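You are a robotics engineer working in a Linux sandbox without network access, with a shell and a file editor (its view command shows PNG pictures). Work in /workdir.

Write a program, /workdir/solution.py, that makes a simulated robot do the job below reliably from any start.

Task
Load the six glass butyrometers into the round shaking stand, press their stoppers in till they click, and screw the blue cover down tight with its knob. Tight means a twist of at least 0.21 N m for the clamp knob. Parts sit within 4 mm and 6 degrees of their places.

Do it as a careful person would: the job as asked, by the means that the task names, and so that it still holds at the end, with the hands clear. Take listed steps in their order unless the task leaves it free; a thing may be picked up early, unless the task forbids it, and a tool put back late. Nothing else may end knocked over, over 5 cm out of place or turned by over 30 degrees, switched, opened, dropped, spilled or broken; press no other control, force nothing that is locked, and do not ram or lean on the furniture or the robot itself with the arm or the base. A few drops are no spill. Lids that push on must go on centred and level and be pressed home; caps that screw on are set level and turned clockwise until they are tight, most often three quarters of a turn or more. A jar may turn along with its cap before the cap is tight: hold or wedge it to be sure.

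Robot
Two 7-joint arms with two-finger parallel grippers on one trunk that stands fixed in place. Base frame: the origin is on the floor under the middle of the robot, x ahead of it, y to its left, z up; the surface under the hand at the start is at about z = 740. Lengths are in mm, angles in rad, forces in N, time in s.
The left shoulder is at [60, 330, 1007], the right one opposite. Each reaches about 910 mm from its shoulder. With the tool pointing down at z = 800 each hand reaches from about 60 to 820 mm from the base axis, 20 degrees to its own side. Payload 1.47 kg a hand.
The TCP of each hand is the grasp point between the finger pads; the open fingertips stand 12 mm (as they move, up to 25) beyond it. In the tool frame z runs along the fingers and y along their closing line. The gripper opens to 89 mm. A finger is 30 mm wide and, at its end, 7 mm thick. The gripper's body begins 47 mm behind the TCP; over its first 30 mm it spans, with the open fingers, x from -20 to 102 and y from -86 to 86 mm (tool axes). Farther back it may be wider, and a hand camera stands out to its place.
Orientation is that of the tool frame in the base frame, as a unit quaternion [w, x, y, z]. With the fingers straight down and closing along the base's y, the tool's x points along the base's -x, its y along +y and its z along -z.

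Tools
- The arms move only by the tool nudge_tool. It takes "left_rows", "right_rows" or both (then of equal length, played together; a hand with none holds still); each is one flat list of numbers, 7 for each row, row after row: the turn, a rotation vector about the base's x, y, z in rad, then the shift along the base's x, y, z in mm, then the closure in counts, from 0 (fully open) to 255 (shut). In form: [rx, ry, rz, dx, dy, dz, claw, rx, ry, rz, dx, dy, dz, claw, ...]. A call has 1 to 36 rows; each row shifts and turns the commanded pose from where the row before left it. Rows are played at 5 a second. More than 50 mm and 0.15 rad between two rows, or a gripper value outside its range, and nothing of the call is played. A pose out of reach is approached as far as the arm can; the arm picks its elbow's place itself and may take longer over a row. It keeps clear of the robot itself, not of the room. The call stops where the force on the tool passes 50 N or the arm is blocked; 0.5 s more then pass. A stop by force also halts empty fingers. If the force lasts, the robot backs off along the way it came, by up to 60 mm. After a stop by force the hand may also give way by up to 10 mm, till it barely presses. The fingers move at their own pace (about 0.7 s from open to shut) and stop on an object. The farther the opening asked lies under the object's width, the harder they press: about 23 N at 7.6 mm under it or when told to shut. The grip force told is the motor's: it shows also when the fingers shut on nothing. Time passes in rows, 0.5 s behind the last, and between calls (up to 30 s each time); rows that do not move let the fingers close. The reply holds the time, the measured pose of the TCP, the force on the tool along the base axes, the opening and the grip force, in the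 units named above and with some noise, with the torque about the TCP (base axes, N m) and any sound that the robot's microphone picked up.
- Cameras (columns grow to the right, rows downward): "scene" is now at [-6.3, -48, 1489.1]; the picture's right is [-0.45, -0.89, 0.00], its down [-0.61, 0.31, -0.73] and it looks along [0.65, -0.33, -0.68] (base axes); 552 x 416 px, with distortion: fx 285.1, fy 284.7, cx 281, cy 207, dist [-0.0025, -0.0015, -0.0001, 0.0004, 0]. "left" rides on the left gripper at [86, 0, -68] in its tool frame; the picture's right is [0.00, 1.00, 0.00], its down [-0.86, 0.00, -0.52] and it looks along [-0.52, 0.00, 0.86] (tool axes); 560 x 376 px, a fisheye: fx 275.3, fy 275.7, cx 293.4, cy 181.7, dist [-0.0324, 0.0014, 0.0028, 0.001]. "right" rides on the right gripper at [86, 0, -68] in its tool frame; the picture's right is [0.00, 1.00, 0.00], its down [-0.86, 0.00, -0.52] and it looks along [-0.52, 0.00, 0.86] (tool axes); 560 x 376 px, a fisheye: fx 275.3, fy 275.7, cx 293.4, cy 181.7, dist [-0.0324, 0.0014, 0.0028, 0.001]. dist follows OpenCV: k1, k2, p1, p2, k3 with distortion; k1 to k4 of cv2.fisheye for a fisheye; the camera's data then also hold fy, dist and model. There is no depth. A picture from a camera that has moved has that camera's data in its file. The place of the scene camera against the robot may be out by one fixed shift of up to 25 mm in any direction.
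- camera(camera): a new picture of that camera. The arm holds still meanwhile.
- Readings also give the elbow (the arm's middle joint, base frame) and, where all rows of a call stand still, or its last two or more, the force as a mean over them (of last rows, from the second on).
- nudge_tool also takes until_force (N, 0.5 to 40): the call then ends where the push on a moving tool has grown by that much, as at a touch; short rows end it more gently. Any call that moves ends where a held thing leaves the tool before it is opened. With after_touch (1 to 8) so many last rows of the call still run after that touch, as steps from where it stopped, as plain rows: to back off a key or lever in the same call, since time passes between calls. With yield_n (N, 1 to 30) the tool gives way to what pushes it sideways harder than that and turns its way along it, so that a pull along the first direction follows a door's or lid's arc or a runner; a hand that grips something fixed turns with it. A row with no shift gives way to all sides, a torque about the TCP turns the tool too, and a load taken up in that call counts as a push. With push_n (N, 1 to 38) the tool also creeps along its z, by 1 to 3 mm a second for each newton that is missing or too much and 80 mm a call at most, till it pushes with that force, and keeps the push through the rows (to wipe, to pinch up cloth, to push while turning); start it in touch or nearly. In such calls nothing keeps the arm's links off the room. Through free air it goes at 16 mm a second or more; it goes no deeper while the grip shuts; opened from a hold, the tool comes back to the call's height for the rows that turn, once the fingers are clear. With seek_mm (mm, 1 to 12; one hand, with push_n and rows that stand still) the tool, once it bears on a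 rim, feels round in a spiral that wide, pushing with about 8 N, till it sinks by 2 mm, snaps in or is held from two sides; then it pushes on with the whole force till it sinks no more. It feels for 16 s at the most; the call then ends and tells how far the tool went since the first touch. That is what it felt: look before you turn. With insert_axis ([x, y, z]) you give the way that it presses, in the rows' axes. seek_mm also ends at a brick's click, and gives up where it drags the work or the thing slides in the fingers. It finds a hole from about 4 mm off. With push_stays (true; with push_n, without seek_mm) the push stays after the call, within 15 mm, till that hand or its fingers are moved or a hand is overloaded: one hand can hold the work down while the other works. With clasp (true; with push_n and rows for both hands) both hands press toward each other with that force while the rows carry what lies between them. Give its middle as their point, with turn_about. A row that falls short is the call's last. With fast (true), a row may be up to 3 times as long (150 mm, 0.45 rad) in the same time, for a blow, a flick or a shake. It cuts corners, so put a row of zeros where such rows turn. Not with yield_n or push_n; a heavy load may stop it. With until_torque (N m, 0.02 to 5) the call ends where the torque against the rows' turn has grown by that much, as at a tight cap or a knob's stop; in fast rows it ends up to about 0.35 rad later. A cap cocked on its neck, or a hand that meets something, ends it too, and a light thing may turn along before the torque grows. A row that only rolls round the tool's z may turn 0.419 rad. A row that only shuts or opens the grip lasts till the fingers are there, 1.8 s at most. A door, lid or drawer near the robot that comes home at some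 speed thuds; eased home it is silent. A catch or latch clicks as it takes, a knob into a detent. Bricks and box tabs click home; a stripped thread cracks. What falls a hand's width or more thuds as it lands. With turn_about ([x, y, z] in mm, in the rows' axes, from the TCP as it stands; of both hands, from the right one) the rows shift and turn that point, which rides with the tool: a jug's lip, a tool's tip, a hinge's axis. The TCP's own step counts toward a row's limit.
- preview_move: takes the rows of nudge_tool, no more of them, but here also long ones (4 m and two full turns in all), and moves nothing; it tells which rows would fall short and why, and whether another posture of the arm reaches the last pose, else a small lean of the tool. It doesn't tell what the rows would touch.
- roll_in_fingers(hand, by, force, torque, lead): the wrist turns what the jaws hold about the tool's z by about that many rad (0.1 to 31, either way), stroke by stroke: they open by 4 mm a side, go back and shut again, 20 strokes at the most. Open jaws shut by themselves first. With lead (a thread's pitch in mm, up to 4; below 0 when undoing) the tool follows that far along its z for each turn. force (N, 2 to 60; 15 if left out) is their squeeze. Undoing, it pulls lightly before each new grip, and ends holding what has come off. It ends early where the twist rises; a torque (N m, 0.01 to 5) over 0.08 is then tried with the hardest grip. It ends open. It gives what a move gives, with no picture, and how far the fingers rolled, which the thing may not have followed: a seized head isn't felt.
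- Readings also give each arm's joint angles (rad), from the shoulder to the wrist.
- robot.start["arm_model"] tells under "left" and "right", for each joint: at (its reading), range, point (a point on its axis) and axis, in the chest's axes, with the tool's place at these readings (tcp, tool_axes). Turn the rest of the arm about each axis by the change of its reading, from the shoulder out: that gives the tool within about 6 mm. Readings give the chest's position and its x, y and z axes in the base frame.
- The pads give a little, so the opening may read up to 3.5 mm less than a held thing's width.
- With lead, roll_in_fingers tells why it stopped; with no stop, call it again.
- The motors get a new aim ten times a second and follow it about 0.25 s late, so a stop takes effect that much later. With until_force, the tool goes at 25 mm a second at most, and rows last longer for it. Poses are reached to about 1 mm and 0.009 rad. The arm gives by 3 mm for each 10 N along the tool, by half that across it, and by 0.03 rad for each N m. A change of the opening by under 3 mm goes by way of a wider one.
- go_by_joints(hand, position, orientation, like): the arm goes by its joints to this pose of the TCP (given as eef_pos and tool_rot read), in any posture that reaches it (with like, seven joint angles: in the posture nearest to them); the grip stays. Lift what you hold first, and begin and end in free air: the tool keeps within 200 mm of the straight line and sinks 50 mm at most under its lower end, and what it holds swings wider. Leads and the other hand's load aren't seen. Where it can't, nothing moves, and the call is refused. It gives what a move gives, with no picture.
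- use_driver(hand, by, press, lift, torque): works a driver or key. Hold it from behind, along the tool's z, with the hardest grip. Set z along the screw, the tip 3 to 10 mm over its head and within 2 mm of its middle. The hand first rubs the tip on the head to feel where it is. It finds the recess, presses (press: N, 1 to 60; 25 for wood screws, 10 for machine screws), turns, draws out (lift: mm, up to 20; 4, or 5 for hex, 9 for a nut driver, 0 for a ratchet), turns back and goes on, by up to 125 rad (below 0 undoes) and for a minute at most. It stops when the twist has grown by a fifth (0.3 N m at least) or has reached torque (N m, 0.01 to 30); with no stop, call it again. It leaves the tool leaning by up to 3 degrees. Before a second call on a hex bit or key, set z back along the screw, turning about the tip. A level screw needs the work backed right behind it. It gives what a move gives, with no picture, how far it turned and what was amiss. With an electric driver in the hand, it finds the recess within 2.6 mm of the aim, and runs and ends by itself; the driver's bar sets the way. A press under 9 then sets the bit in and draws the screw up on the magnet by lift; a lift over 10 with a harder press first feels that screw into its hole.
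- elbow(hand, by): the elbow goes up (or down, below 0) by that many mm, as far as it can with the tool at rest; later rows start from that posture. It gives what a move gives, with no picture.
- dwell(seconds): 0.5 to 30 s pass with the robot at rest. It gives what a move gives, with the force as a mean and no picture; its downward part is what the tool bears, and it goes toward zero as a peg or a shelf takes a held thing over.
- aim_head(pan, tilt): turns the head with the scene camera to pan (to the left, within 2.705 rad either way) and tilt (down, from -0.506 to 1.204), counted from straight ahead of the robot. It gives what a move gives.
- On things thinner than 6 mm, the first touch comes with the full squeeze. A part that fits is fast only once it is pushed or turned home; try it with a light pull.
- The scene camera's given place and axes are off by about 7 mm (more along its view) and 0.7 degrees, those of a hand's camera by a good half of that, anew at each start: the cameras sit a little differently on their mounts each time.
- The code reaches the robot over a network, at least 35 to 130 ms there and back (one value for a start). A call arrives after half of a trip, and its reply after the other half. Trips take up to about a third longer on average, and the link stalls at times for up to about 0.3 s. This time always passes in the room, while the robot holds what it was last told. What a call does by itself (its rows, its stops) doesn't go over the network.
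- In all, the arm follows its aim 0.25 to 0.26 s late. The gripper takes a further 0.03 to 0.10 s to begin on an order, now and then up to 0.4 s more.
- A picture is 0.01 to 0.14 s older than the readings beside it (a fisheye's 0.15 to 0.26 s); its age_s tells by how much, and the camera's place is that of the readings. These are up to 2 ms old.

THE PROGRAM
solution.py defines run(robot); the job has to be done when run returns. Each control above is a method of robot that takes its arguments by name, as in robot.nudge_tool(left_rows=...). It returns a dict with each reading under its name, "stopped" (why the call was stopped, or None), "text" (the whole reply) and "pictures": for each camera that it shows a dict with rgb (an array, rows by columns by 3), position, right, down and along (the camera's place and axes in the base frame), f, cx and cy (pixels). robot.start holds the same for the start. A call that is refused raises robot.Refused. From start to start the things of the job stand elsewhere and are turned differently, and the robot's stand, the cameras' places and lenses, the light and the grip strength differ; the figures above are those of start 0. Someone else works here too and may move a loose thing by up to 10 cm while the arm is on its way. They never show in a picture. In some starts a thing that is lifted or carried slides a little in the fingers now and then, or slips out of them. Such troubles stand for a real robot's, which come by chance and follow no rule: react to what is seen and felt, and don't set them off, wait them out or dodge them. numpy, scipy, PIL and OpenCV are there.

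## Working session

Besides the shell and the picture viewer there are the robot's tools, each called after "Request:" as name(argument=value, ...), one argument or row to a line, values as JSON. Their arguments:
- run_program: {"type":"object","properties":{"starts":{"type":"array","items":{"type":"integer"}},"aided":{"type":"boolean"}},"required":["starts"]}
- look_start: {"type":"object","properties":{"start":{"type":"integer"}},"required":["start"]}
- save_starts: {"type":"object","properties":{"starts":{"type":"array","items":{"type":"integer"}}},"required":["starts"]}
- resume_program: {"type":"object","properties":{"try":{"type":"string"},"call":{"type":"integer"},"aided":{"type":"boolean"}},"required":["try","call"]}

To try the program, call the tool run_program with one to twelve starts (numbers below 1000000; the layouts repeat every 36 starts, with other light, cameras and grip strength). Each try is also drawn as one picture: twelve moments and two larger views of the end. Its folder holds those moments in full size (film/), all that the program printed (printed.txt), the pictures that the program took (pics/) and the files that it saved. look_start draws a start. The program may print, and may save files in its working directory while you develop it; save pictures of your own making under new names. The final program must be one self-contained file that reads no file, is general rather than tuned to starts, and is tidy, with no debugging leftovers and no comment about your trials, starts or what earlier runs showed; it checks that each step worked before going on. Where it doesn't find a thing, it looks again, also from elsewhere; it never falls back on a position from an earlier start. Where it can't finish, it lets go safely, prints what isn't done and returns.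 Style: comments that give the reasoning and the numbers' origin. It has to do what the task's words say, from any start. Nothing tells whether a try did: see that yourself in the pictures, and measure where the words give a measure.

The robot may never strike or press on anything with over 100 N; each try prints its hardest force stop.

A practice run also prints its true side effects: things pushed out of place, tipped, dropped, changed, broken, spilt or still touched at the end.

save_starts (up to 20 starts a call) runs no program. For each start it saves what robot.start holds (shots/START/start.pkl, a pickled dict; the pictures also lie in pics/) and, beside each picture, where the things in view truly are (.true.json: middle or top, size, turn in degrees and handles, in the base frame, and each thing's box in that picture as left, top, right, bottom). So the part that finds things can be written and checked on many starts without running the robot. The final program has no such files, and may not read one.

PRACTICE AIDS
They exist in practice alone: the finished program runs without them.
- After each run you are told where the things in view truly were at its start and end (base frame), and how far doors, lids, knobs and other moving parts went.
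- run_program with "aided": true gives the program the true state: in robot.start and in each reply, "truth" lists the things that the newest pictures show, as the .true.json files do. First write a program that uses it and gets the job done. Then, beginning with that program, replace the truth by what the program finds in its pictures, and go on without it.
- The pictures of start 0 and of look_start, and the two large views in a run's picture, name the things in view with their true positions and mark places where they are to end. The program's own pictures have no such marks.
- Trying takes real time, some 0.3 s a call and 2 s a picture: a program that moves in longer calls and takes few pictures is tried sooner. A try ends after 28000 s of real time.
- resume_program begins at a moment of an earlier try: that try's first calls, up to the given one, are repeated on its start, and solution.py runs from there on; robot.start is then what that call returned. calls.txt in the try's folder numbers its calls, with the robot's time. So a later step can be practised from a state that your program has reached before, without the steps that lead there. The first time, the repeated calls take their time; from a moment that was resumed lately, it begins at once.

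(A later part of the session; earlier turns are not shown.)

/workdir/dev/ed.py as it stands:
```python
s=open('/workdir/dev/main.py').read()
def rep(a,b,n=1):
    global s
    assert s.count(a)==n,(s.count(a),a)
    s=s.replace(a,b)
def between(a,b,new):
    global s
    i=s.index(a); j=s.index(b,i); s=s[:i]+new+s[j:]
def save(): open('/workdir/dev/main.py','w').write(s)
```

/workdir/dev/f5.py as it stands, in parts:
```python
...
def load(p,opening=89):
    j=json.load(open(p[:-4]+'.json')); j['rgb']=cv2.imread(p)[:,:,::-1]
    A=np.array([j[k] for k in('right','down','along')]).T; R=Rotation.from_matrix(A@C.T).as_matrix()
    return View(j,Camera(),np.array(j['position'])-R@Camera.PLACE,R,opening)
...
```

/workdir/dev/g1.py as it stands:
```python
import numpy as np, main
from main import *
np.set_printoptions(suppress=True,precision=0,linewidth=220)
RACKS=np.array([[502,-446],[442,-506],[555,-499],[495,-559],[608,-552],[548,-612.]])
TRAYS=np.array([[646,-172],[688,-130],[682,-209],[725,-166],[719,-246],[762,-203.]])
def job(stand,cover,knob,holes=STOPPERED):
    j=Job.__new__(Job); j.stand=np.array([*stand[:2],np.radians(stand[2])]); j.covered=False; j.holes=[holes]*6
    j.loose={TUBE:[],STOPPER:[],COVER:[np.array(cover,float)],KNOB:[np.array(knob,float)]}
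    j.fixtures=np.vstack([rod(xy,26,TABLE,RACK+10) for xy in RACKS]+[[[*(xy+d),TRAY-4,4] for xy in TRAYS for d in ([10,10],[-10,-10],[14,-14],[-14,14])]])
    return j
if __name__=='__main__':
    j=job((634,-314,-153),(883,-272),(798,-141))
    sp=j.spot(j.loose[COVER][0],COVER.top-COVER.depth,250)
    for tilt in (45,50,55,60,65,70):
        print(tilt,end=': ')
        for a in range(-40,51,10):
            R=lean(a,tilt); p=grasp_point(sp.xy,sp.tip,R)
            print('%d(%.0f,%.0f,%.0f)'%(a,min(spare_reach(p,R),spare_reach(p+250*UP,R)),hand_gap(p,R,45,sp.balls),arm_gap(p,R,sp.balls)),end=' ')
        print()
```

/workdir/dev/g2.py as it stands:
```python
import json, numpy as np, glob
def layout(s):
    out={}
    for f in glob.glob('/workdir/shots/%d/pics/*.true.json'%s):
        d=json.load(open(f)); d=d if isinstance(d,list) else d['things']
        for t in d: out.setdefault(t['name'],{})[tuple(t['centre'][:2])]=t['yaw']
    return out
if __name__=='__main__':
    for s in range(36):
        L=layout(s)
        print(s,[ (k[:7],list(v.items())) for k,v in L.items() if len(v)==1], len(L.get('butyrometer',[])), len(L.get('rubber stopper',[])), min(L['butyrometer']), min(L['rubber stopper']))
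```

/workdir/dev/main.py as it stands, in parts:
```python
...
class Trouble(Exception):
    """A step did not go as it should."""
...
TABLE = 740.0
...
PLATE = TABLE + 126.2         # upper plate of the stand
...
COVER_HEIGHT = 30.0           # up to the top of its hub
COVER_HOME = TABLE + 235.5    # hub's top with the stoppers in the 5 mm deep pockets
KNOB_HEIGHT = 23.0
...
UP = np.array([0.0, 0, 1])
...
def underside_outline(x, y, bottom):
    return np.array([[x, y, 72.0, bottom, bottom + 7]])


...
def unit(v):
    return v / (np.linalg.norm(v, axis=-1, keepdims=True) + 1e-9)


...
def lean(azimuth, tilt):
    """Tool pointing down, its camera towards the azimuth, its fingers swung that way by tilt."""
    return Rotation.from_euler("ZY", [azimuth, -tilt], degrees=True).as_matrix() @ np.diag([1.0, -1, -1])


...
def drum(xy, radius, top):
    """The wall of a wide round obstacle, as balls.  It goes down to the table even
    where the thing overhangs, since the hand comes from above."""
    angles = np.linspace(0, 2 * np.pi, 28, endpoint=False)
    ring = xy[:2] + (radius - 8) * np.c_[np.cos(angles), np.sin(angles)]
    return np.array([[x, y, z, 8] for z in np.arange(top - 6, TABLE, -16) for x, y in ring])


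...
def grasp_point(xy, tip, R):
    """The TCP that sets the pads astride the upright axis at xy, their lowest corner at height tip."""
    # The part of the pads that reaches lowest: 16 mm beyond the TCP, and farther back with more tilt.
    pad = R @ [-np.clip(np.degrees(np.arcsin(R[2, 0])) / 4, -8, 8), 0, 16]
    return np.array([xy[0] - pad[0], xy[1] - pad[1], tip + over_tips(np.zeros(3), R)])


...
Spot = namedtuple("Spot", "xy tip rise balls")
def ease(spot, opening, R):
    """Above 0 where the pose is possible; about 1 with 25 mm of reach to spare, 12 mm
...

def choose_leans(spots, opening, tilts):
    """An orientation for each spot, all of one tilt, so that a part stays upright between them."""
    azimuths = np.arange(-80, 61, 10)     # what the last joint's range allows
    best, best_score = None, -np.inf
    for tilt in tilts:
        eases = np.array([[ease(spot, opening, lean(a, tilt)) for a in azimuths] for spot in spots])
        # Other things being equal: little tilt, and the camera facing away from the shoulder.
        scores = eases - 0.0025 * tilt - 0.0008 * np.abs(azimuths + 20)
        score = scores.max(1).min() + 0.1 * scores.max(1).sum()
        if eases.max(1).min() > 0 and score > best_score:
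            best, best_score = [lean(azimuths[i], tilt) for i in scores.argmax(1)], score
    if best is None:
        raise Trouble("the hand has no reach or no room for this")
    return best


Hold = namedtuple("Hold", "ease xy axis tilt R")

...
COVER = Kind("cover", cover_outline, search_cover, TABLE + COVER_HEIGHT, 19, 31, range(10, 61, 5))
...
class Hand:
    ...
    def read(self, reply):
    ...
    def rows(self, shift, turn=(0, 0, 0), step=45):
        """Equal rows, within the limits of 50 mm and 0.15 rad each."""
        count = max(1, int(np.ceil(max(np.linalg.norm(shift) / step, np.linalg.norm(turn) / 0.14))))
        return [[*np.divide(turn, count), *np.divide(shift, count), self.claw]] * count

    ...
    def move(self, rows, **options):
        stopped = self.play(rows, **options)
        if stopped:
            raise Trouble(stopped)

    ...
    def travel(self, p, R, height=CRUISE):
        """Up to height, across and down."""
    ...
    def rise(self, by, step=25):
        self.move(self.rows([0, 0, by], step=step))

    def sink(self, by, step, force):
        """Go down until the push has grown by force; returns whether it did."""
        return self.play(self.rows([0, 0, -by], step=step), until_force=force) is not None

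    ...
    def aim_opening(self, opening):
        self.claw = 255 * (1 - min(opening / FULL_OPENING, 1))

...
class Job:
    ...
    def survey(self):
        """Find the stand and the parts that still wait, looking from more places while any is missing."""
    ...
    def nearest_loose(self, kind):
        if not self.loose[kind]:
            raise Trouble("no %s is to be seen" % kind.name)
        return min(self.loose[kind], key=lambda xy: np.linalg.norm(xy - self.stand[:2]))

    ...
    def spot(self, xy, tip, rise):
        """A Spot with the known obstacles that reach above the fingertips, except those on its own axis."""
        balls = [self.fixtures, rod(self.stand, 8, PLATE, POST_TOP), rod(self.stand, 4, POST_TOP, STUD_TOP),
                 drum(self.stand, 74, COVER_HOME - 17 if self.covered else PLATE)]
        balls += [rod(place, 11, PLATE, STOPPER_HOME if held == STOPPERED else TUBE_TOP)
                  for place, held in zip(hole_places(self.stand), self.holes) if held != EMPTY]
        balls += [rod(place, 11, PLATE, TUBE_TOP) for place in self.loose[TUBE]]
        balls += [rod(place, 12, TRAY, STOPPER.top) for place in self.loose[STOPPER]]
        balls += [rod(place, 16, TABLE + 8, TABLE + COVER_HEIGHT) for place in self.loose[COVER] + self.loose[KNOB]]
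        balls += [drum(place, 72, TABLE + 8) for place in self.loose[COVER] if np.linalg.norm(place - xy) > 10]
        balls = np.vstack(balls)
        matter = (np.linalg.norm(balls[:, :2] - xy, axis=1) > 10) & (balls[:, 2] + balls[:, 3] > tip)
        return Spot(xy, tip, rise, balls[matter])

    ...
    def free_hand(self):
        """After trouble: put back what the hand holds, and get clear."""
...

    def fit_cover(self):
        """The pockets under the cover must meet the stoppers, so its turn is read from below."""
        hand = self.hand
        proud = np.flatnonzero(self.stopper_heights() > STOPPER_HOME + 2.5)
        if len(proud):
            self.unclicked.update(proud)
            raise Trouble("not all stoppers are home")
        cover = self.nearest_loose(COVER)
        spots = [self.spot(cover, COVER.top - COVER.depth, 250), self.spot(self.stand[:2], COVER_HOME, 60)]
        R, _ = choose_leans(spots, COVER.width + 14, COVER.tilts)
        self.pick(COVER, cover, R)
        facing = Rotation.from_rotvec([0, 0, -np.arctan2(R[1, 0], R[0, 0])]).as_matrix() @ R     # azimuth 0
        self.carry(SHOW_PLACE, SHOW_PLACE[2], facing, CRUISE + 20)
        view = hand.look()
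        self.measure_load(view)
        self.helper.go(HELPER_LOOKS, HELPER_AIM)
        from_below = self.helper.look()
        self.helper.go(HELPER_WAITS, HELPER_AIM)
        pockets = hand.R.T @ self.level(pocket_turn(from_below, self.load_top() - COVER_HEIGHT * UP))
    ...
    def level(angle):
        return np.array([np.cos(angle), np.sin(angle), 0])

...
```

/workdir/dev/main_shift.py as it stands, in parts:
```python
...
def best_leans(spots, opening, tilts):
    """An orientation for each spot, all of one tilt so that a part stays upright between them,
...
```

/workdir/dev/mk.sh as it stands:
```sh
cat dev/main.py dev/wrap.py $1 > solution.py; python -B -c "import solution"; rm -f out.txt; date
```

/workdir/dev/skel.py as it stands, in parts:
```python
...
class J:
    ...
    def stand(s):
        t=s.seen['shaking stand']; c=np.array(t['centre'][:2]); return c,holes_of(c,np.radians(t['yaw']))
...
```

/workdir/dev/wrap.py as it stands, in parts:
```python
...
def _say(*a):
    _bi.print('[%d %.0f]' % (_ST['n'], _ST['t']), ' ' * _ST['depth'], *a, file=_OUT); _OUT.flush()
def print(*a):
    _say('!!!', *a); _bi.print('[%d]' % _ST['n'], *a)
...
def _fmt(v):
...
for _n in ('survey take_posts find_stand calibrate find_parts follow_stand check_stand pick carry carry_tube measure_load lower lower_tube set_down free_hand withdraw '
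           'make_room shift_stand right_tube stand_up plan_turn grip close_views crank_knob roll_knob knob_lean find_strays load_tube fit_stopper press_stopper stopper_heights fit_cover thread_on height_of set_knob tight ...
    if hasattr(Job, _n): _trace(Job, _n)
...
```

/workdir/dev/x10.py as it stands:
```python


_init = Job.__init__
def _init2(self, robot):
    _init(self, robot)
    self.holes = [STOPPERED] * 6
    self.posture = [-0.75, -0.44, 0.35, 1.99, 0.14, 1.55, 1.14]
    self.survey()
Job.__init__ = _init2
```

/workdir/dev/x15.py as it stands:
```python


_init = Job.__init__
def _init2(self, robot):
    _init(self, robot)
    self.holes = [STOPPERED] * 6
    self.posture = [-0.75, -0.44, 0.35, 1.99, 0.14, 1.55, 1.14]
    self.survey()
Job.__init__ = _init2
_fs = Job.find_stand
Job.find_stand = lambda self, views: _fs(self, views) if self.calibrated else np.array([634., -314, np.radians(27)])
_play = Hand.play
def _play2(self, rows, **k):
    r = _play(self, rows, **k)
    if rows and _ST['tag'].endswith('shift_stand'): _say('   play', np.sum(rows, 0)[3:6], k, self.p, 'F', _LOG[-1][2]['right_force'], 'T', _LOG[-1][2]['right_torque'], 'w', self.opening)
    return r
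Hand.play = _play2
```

```bash
cd /workdir/dev; cp main_v7.py main.py; cat > e52.py <<'E'
exec(open('ed.py').read())
between('def choose_leans(', 'Hold = namedtuple', '''def best_leans(spots, opening, tilts, azimuths=range(-80, 61, 10)):
    """An orientation for each spot, all of one tilt so that a part stays upright between them,
    and the ease of the hardest.  The azimuths span what the last joint's range allows."""
    options = []
    for tilt in tilts:
        eases = np.array([[ease(spot, opening, lean(a, tilt)) for a in azimuths] for spot in spots])
        # Other things being equal: little tilt, and the camera facing away from the shoulder.
        scores = eases - 0.0025 * tilt - 0.0008 * np.abs(np.add(azimuths, 20))
        hardest, score = eases.max(1).min(), scores.max(1).min() + 0.1 * scores.max(1).sum()
        options.append(((hardest > 0, score), [lean(azimuths[i], tilt) for i in scores.argmax(1)], hardest))
    return max(options, key=lambda option: option[0])[1:]


def choose_leans(spots, opening, tilts):
    """Where things stand so close that the usual leans fail, finer steps and steeper tilts are tried."""
    leans, hardest = best_leans(spots, opening, tilts)
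    if hardest <= 0 and len(tilts) > 1:
        leans, hardest = best_leans(spots, opening, np.arange(tilts[0], 61, 2.5), range(-85, 61, 5))
    if hardest <= 0:
        raise Trouble("the hand has no reach or no room for this")
    return leans


''')
rep('''        balls += [drum(place, 72, TABLE + 8) for place in self.loose[COVER] if np.linalg.norm(place - xy) > 10]
''','''        balls += [drum(place, COVER_RADIUS, COVER_FACE) for place in self.loose[COVER]]
''')
rep('''COVER_HOME = TABLE''','''COVER_RADIUS = 72.0
COVER_FACE = TABLE + 9        # upper face of its disc while it lies on the table
COVER_HOME = TABLE''')
rep("return np.array([[x, y, 72.0, bottom, bottom + 7]])","return np.array([[x, y, COVER_RADIUS, bottom, bottom + 7]])")
rep('''        cover = self.nearest_loose(COVER)
        spots = [self.spot(cover, COVER.top - COVER.depth, 250), self.spot(self.stand[:2], COVER_HOME, 60)]
        R, _ = choose_leans(spots, COVER.width + 14, COVER.tilts)
''','''        cover = self.fetch_cover()
        R, _ = choose_leans(self.cover_spots(cover), COVER.width + 14, COVER.tilts)
''')
rep('''    def fit_cover(self):
''','''    def cover_spots(self, xy):
        return [self.spot(xy, COVER.top - COVER.depth, 250), self.spot(self.stand[:2], COVER_HOME, 60)]

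    def fetch_cover(self):
        """The cover's place.  If that is far off or behind the stand, it is drawn over the table first."""
        for pulls_left in (3, 2, 1, 0):
            cover = self.nearest_loose(COVER)
            self.loose[COVER] = []      # it is no obstacle to itself
            pull = self.plan_pull(cover) if pulls_left else None
            if pull is None:
                return cover
            self.pull_cover(*pull)
            self.survey()

    def plan_pull(self, cover):
        """The Spots and leans of the pull that eases the hold on the hub most; None if none is worth it.

        The fingertips bear 50 mm out from the hub, on the side to which they go, so that the
        cover trails behind them.  That also takes so much less reach than the hub does.
        """
        def hold(xy):
            return best_leans(self.cover_spots(xy), COVER.width + 14, COVER.tilts)[1]

        def gap(xy):
            return (np.linalg.norm(balls[:, :2] - xy, axis=1) - balls[:, 3]).min() - COVER_RADIUS

        balls, present = self.spot(cover, TABLE, 0).balls, hold(cover)
        if present > 0.8:       # about half of the margins that count as easy
            return None
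        best, best_merit = None, present + 0.1
        for way in (self.level(angle)[:2] for angle in np.radians(np.arange(0, 360, 15))):
            for length in (15, 30, 45, 60):
                goal = cover + length * way
                if gap(goal) < min(gap(cover), 10):
                    break
                spots = [self.spot(xy + 50 * way, COVER_FACE, 45) for xy in (cover, goal)]
                leans, pulling = best_leans(spots, 0, range(20, 56, 5))
                if pulling <= 0:
                    break
                merit = min(hold(goal), pulling + 0.3) - 0.002 * length
                if merit > best_merit:
                    best, best_merit = (spots, leans), merit
        return best

    def pull_cover(self, spots, leans):
        """The pads grip better than the mat does, so the cover follows the shut fingers that bear on it."""
        hand = self.hand
        start, end = (grasp_point(spot.xy, spot.tip, R) for spot, R in zip(spots, leans))
        hand.aim_opening(0)
        hand.travel(start + 30 * UP, leans[0])
        if not hand.sink(34, 1.5, 3) or abs(hand.p[2] - start[2]) > 4:
            raise Trouble("the cover is not where it was")
        pressed = (hand.p[2] - start[2] - 3) * UP     # the arm and the pads give by 3 mm at about 5 N
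        hand.move(hand.rows(-3 * UP, step=1))
        hand.move(hand.rows(end + pressed - hand.p, Rotation.from_matrix(leans[1] @ hand.R.T).as_rotvec(), step=3))
        hand.rise(30)

    def fit_cover(self):
''')
save()
E
python e52.py; cat > g8.py <<'E'
import pickle,sys,time
from g4 import *
for what in sys.argv[1:]:
  n=0;bad=0
  for s,(st,cv,kn),o in pickle.load(open(f'/tmp/g4_{what}.pkl','rb')):
    if o['cover']>0.8: continue
    j=job(st,cv,kn); j.loose[COVER]=[]; c=np.array(cv,float); out=[]; t=time.time()
    for k in range(3):
        pull=j.plan_pull(c)
        if pull is None: break
        sp,L=pull; d=sp[1].xy-sp[0].xy; c=c+0.85*d
        out.append((d.round().tolist(),[round(np.degrees(np.arctan2(R[1,0],R[0,0]))) for R in L],round(np.degrees(np.arccos(-L[0][2,2]))),round(min(ease(a,0,R) for a,R in zip(sp,L)),2)))
    e=best_leans(j.cover_spots(c),45,COVER.tilts)[1]; n+=1; bad+=e<=0
    print(s,st[:2],cv,kn,'%.2f -> %.2f'%(o['cover'],e),out,'%.0fs'%(time.time()-t),flush=True)
  print(what,n,bad)
E
export OMP_NUM_THREADS=1 OPENBLAS_NUM_THREADS=1; python g8.py cover > /tmp/c.txt & python g8.py none stand; wait; cat /tmp/c.txt
```

```text
none 0 0
2 [ 619. -334.] [ 891. -294.] [ 772. -104.] -1.38 -> 1.01 [([-30.0, 52.0], [-40, -30], 55, np.float64(0.95))] 8s
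3 [ 651. -341.] [ 856. -282.] [ 820. -113.] 0.73 -> 1.29 [([-15.0, 0.0], [-60, -60], 50, np.float64(1.46))] 7s
10 [ 669. -329.] [ 861. -286.] [798. -83.] 0.69 -> 1.25 [([0.0, 45.0], [-40, -30], 50, np.float64(1.35))] 6s
18 [ 604. -344.] [ 852. -309.] [ 755. -118.] 0.49 -> 1.18 [([-45.0, 0.0], [-60, -60], 55, np.float64(1.26))] 9s
21 [ 648. -318.] [ 856. -289.] [ 808. -158.] 0.55 -> 0.79 [([-11.0, 11.0], [-50, -50], 50, np.float64(1.44))] 11s
29 [ 636. -306.] [ 848. -290.] [ 813. -148.] -1.02 -> 0.54 [([-4.0, 14.0], [-50, -50], 50, np.float64(1.14))] 11s
30 [ 630. -321.] [ 883. -273.] [ 798. -141.] -1.27 -> 0.93 [([-30.0, 0.0], [-50, -60], 55, np.float64(1.18)), ([-15.0, 0.0], [-60, -60], 50, np.float64(1.4))] 11s
32 [ 648. -311.] [ 859. -284.] [ 777. -136.] 0.45 -> 0.80 [([-4.0, 14.0], [-40, -40], 45, np.float64(0.72))] 11s
35 [ 634. -325.] [ 871. -259.] [764. -74.] 0.52 -> 1.13 [([0.0, 60.0], [-30, -20], 50, np.float64(1.05))] 6s
1 [ 588. -339.] [ 838. -294.] [ 818. -116.] 0.74 -> 1.28 [([-29.0, -8.0], [-70, -70], 50, np.float64(1.37))] 5s
2 [ 585. -353.] [ 891. -294.] [ 772. -104.] -1.04 -> 1.25 [([-30.0, 52.0], [-40, -30], 50, np.float64(1.27))] 8s
10 [ 721. -367.] [ 861. -286.] [798. -83.] 0.76 -> 1.48 [([0.0, 45.0], [-30, -20], 45, np.float64(1.47))] 5s
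16 [ 664. -327.] [ 883. -298.] [ 832. -103.] -1.03 -> 0.95 [([-39.0, 22.0], [-50, -50], 50, np.float64(1.28))] 9s
18 [ 701. -345.] [ 852. -309.] [ 755. -118.] -1.14 -> 1.15 [([12.0, 43.0], [-40, -30], 50, np.float64(1.38))] 4s
19 [ 746. -353.] [ 884. -269.] [ 766. -106.] 0.47 -> 1.46 [([-16.0, 58.0], [-20, 0], 45, np.float64(1.47))] 5s
23 [ 638. -326.] [ 854. -281.] [ 784. -115.] 0.69 -> 1.07 [([-13.0, 8.0], [-50, -50], 50, np.float64(1.46))] 8s
31 [ 678. -357.] [ 816. -295.] [734. -73.] 0.63 -> 1.39 [([21.0, 21.0], [-40, -30], 50, np.float64(1.41))] 6s
32 [ 622. -325.] [ 859. -284.] [ 777. -136.] 0.53 -> 0.82 [([-43.0, -12.0], [-60, -70], 55, np.float64(1.24))] 7s
33 [ 702. -362.] [ 850. -308.] [ 818. -110.] -1.05 -> 1.44 [([0.0, 45.0], [-40, -30], 50, np.float64(1.48))] 6s
stand 19 0
6 [ 670. -383.] [ 930. -319.] [770. -98.] -1.58 -> 1.28 [([-52.0, 30.0], [-40, -50], 55, np.float64(1.08))] 8s
8 [ 681. -445.] [ 918. -170.] [731. -71.] 0.75 -> 1.45 [([-29.0, -8.0], [-10, -20], 45, np.float64(1.48))] 12s
10 [ 650. -379.] [ 935. -267.] [798. -83.] -1.37 -> 1.36 [([-52.0, 30.0], [-30, -40], 55, np.float64(1.27))] 8s
15 [ 655. -370.] [ 919. -342.] [ 911. -149.] -1.70 -> 1.08 [([-58.0, 16.0], [-50, -50], 55, np.float64(0.86))] 6s
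19 [ 679. -397.] [ 927. -209.] [ 766. -106.] 0.62 -> 1.44 [([-43.0, 12.0], [-10, -10], 50, np.float64(1.48))] 10s
20 [ 718. -400.] [ 920. -289.] [ 780. -102.] 0.60 -> 1.45 [([-43.0, 12.0], [-30, -20], 50, np.float64(1.48))] 11s
24 [ 664. -378.] [ 877. -319.] [ 861. -110.] 0.73 -> 1.39 [([-29.0, 8.0], [-50, -50], 50, np.float64(1.47))] 11s
28 [ 643. -385.] [ 920. -223.] [819. -98.] 0.69 -> 1.40 [([-29.0, 8.0], [-20, -20], 50, np.float64(1.48))] 12s
29 [ 650. -370.] [ 807. -349.] [ 813. -148.] 0.66 -> 1.39 [([12.0, 43.0], [-50, -40], 50, np.float64(1.46))] 7s
30 [ 660. -394.] [ 938. -333.] [ 798. -141.] -1.63 -> 1.05 [([-52.0, 30.0], [-40, -40], 55, np.float64(0.84))] 6s
33 [ 649. -385.] [ 912. -310.] [ 818. -110.] 0.23 -> 1.37 [([-39.0, 22.0], [-40, -40], 50, np.float64(1.43))] 9s
3 [ 675. -410.] [ 943. -298.] [ 820. -113.] -1.23 -> 1.41 [([-58.0, 16.0], [-30, -30], 55, np.float64(1.32))] 10s
4 [ 663. -368.] [ 905. -358.] [758. -71.] -1.40 -> 1.04 [([-42.0, 42.0], [-50, -50], 55, np.float64(0.91))] 9s
7 [ 661. -418.] [ 927. -253.] [ 756. -100.] 0.74 -> 1.43 [([-29.0, 8.0], [-20, -20], 50, np.float64(1.48))] 13s
15 [ 655. -370.] [ 927. -262.] [ 911. -149.] -1.11 -> 1.35 [([-58.0, 16.0], [-30, -30], 50, np.float64(1.39))] 8s
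16 [ 637. -399.] [ 946. -298.] [ 832. -103.] -1.62 -> 1.28 [([-52.0, 30.0], [-30, -40], 55, np.float64(1.05))] 9s
17 [ 654. -396.] [ 857. -367.] [757. -79.] 0.73 -> 1.44 [([-8.0, 29.0], [-50, -40], 50, np.float64(1.47))] 11s
18 [ 651. -391.] [ 923. -297.] [ 755. -118.] 0.25 -> 1.40 [([-60.0, 0.0], [-40, -50], 50, np.float64(1.38))] 10s
19 [ 679. -397.] [ 927. -225.] [ 766. -106.] 0.59 -> 1.41 [([-30.0, 0.0], [-20, -20], 50, np.float64(1.48))] 11s
23 [ 659. -373.] [ 941. -236.] [ 784. -115.] -1.30 -> 1.38 [([-52.0, 30.0], [-20, -10], 55, np.float64(1.34))] 9s
24 [ 664. -378.] [ 928. -246.] [ 861. -110.] 0.31 -> 1.39 [([-43.0, 12.0], [-30, -30], 50, np.float64(1.43))] 10s
28 [ 643. -385.] [ 942. -299.] [819. -98.] -1.47 -> 1.05 [([-52.0, 30.0], [-30, -40], 55, np.float64(1.0))] 9s
29 [ 650. -370.] [ 804. -371.] [ 813. -148.] -1.45 -> 1.17 [([12.0, 43.0], [-60, -50], 50, np.float64(1.45))] 7s
30 [ 660. -394.] [ 930. -292.] [ 798. -141.] -1.05 -> 1.40 [([-60.0, 0.0], [-40, -50], 55, np.float64(1.36))] 10s
32 [ 673. -396.] [ 926. -240.] [ 777. -136.] 0.61 -> 1.47 [([-58.0, 16.0], [-20, -30], 50, np.float64(1.48))] 12s
33 [ 649. -385.] [ 845. -390.] [ 818. -110.] 0.67 -> 1.41 [([-22.0, 39.0], [-60, -50], 50, np.float64(1.44))] 11s
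cover 26 0
```

```bash
cd /workdir/dev; sed -i "s/'make_room shift_stand right_tube/'fetch_cover pull_cover right_tube/" wrap.py; cat > x14.py <<'E'


# staging: push the empty stand to where someone else might have put it
_STAGE = {(682,-418): (766,-439), (681,-445): (744,-445), (654,-389): (648,-320), (651,-391): (701,-345), (662,-412): (619,-334),
          (671,-410): (658,-334), (675,-413): (748,-449), (679,-397): (746,-353), (637,-399): (660,-335), (695,-421): (753,-408)}
def _push(job, goal):
    hand = job.hand; d = goal - job.stand[:2]; way = unit(d); at = job.stand[:2] - 92 * way
    a0 = np.degrees(np.arctan2(way[1], way[0])); tip = PLATE - 14
    sp = job.spot(at, tip, 60); sp2 = Spot(at + d, tip, 60, sp.balls[:0])
    e, R = max(((min(ease(sp, 0, lean(a, t)), ease(sp2, 0, lean(a, t))) - 0.003 * t, lean(a, t)) for a in (a0 - 90, a0 + 90, a0 - 270, a0 + 270) if -122 < a < 62 for t in range(0, 50, 5)), key=lambda o: o[0])
    _say('push', d, e, _fmt(R))
    hand.aim_opening(0); p = grasp_point(at, tip, R)
    hand.travel(p, R)
    hand.move(hand.rows([*(d + 13 * way), 0], step=4)); _say('F', _LOG[-1][2]['right_force'])
    hand.move(hand.rows([*(-12 * way), 0], step=6)); hand.rise(60)
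_init = Job.__init__
def _init2(self, robot):
    _init(self, robot)
    try:
        self.survey()
        key = min(_STAGE, key=lambda k: np.linalg.norm(k - self.stand[:2]))
        if np.linalg.norm(key - self.stand[:2]) < 2.5:
            for _ in range(2):
                if np.linalg.norm(_STAGE[key] - self.stand[:2]) > 5:
                    _push(self, np.array(_STAGE[key], float)); self.survey()
    except Trouble as t:
        print('staging', t); self.free_hand()
    _say('STAGED', self.stand)
Job.__init__ = _init2
_cl = choose_leans
def choose_leans(spots, opening, tilts):
    r = _cl(spots, opening, tilts); _say('  leans', [_fmt(R) for R in r], [round(float(ease(s, opening, R)), 2) for s, R in zip(spots, r)]); return r
E
cat x10.py > x15.py; cat >> x15.py <<'E'
_fs = Job.find_stand
Job.find_stand = lambda self, views: _fs(self, views) if self.calibrated else np.array([634., -314, np.radians(27)])
E
sed -n '/^_cl = /,$p' x14.py >> x15.py; cd ..; sh dev/mk.sh dev/x15.py
```

```text
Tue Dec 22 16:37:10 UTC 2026
```

Request:
resume_program(
  try="047_start138",
  call=401,
  aided=true,
)

```text
start 138: the program ran to its end; ended at 1031 s after 198 calls; force stops 0; side effects: none; picture: runs/053_start138/film.png
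truly, at the start (base frame, mm): shaking stand middle [660.0, -394.0, 865.0], turned -153.0 degrees; butyrometer middle [502.0, -445.0, 841.0], turned -135.0 degrees; butyrometer middle [442.0, -506.0, 841.0], turned -135.0 degrees; butyrometer middle [555.0, -499.0, 841.0], turned -135.0 degrees; butyrometer middle [495.0, -559.0, 841.0], turned -135.0 degrees; butyrometer middle [608.0, -552.0, 841.0], turned -135.0 degrees; butyrometer middle [548.0, -612.0, 841.0], turned -135.0 degrees; stand cover middle [883.0, -272.0, 755.0], turned -129.0 degrees; rubber stopper middle [646.0, -172.0, 759.0], turned -135.0 degrees; rubber stopper middle [688.0, -129.0, 759.0], turned -135.0 degrees; rubber stopper middle [682.0, -209.0, 759.0], turned -135.0 degrees; rubber stopper middle [725.0, -166.0, 759.0], turned -135.0 degrees; rubber stopper middle [719.0, -245.0, 759.0], turned -135.0 degrees; rubber stopper middle [762.0, -203.0, 759.0], turned -135.0 degrees; clamp knob middle [798.0, -141.0, 751.0], turned -132.0 degrees
truly, at the end (base frame, mm): shaking stand middle [634.0, -314.0, 865.0], turned -153.0 degrees; butyrometer middle [636.0, -262.0, 841.0], turned -155.0 degrees; butyrometer middle [588.0, -338.0, 841.0], turned -145.0 degrees; butyrometer middle [591.0, -286.0, 841.0], turned -97.0 degrees; butyrometer middle [631.0, -367.0, 841.0], turned -85.0 degrees; stand cover middle [635.0, -314.0, 960.0], turned -93.0 degrees; rubber stopper middle [636.0, -262.0, 937.0], turned -125.0 degrees; rubber stopper middle [588.0, -338.0, 937.0], turned -145.0 degrees; rubber stopper middle [678.0, -343.0, 937.0], turned 4.0 degrees; rubber stopper middle [591.0, -286.0, 937.0], turned -85.0 degrees; rubber stopper middle [681.0, -291.0, 937.0], turned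 -126.0 degrees; rubber stopper middle [631.0, -367.0, 937.0], turned -54.0 degrees; clamp knob middle [634.0, -314.0, 987.0], turned -99.0 degrees
[198] Done: six butyrometers loaded and stoppered, the cover on and its knob tight.
```

```bash
cd /workdir; cp dev/main.py solution.py; sed -n '/fit_cover/,$p' runs/053_start138/out.txt | grep -v " fit Fit\|find_strays\|find_stand" | head -70 | cut -c1-200
```

```text
[62 653]  fit_cover
[62 653]   stopper_heights
[75 668]    = stopper_heights [951.  950.8 950.6 950.7 951.2 950.6] stand [ 634.2 -313.1] 27.0 TRUE [634.0, -314.0] -153.0
[75 668]   fetch_cover
[75 668]    pull_cover [2] [2]
[81 695]        > nudge_tool {'until_force': 3} | row 23: touch | [] F [1.0, 0.0, 0.3] z [830.5, -250.8, 775.1] 
[84 702]    survey
[84 702]     change_posture [ 400. -430. 1120.] R(az-90,t0) [7]
[84 702]      climb 1120.0
[103 721]     find_parts [3]
[103 721]      = find_parts {'butyrometer': [], 'stopper': [], 'cover': [[834.0, -258.0]], 'knob': [[798.0, -139.0]]}
[103 721]     = survey None stand [ 634.4 -313. ] 26.9 TRUE [634.0, -314.0] -153.0
[103 721]    = fetch_cover [ 833.6 -258. ]
[103 721]     leans ['R(az-50,t55)', 'R(az-20,t55)'] [1.32, 1.48]
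[103 721]   pick cover [ 833.6 -258. ] R(az-50,t55)
[109 737]    grip cover 31 [ 832.9 -258.3  770. ] [ 827.1 -252.1  777.1] R(az-50,t55)
[113 743]    = pick None top [ 832.6 -258.5  793.2] w 31.2
[113 743]   carry [ 540.  -70. 1190.] 1190.0 R(az-0,t55) 1060.0
[116 748]    = carry None top [ 540.5  -72.  1189.7] w 31.2
[118 749]   measure_load view
[118 749]    = measure_load True top [ 542.3  -71.6 1189.2] w 31.2 TRUE [542.0, -73.0, 1175.0] [1159.0, 1190.0] tilt 0 yaw -78.0
[122 754]     pocket -17.8
[122 754]   check_stand view
[122 754]   carry [ 634.4 -313.     0.5] 1040.0 R(az-15,t55)
[126 758]    = carry None top [ 634.2 -311.6 1041.2] w 31.2
[128 759]   measure_load view
[128 759]    = measure_load True top [ 633.5 -311.4 1041. ] w 31.2 TRUE [634.0, -312.0, 1027.0] [1011.0, 1042.0] tilt 0 yaw -93.0
[128 759]   thread_on 1020.0 983.5 968.5
[132 763]    lower 968.5 1.5 7
[133 771]        > nudge_tool {'until_force': 7} | row 36: touch | [] F [0.4, -0.3, 0.5] z [624.9, -311.0, 983.6] 
[133 771]     = lower True top [ 634.6 -312.5  975.1] w 31.2
[133 771]    = thread_on None top [ 634.6 -312.5  975.1] w 31.2
[135 772]   measure_load view
[135 772]    = measure_load True top [ 634.4 -312.7  975. ] w 31.2 TRUE [635.0, -314.0, 961.0] [945.0, 976.0] tilt 0 yaw -93.0
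[137 774]   height_of cover 975.5
[139 776]    = height_of 975.2
[139 776]  set_knob
[139 776]   knob_lean
[139 776]    = knob_lean (1.7, 0)
[139 776]     leans ['R(az-30,t30)', 'R(az20,t30)'] [1.46, 1.48]
[139 776]   pick knob [ 798.4 -139.1] R(az-30,t30)
[146 793]    grip knob 32 [ 797.5 -139.4  763. ] [ 796.  -139.   775.3] R(az-30,t30)
[152 801]    = pick None top [ 797.1 -139.6  788.2] w 30.9
[152 801]   set_down [ 712. -474.  763.] R(az20,t30)
[153 802]    carry [ 712. -474.  763.] 783.0 R(az20,t30) 1040.0
[158 820]     = carry None top [ 711.9 -473.9  782. ] w 30.9
[159 821]    lower 753.0 1.5 3
[160 824]        > nudge_tool {'until_force': 3} | row 14: touch | [] F [0.6, -0.6, 0.4] z [710.5, -474.9, 774.5] 
[160 824]     = lower True top [ 711.9 -473.9  763. ] w 30.9
[162 826]     leans ['R(az-20,t0)'] [1.0]
[162 826]   pick knob [ 712. -474.] R(az-20,t0)
[170 843]    grip knob 32 [ 712.3 -472.7  763. ] [ 712.1 -473.1  771. ] R(az-20,t0)
[177 851]    = pick None top [ 711.7 -473.   787.4] w 31.4
[177 851]   carry [ 634.4 -313.     0.5] 1021.0 R(az-20,t0) 1035.0
[181 856]    = carry None top [ 635.1 -313.3 1021.5] w 31.4
[183 857]   follow_stand view
[183 857]    = follow_stand None stand [ 634.7 -312.5] 26.9 TRUE [634.0, -314.0] -153.0
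[183 857]   measure_load view
[183 857]    = measure_load True top [ 635.1 -313.3 1022.9] w 31.4 TRUE [636.0, -314.0, 1010.0] [999.0, 1022.0] tilt 0 yaw -82.0
[183 857]   thread_on 1013.0 1008.5 1000.0
[185 859]    lower 1000.0 1.5 7
[186 861]        > nudge_tool {'until_force': 7} | row 6: touch | [] F [-1.2, 0.4, 0.4] z [633.9, -313.3, 1018.5] 
[186 861]     = lower True top [ 634.6 -313.1 1012.4] w 31.4
[187 863]       > nudge_tool {'push_n': 9, 'seek_mm': 3, 'insert_axis': [0, 0, -1]} | row 2: it sank and bears again, or is held from two sides | [] F [0.9, -1.3, 0.0] z [632.8, -313.6, 1013.2] ["righ
[187 863]    lower 1000.0 1.5 7
[188 865]        > nudge_tool {'until_force': 7} | row 5: touch | [] F [-0.2, -1.0, 0.8] z [632.8, -313.6, 1013.2] 
[188 865]     = lower True top [ 633.6 -313.4 1007.1] w 31.4
[188 865]    = thread_on None top [ 633.6 -313.4 1007.1] w 31.4
[188 865]   screw_down 0
[188 865]    roll_knob
```

```bash
cd /workdir; sh dev/mk.sh dev/x14.py
```

```text
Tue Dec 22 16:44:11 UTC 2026
```

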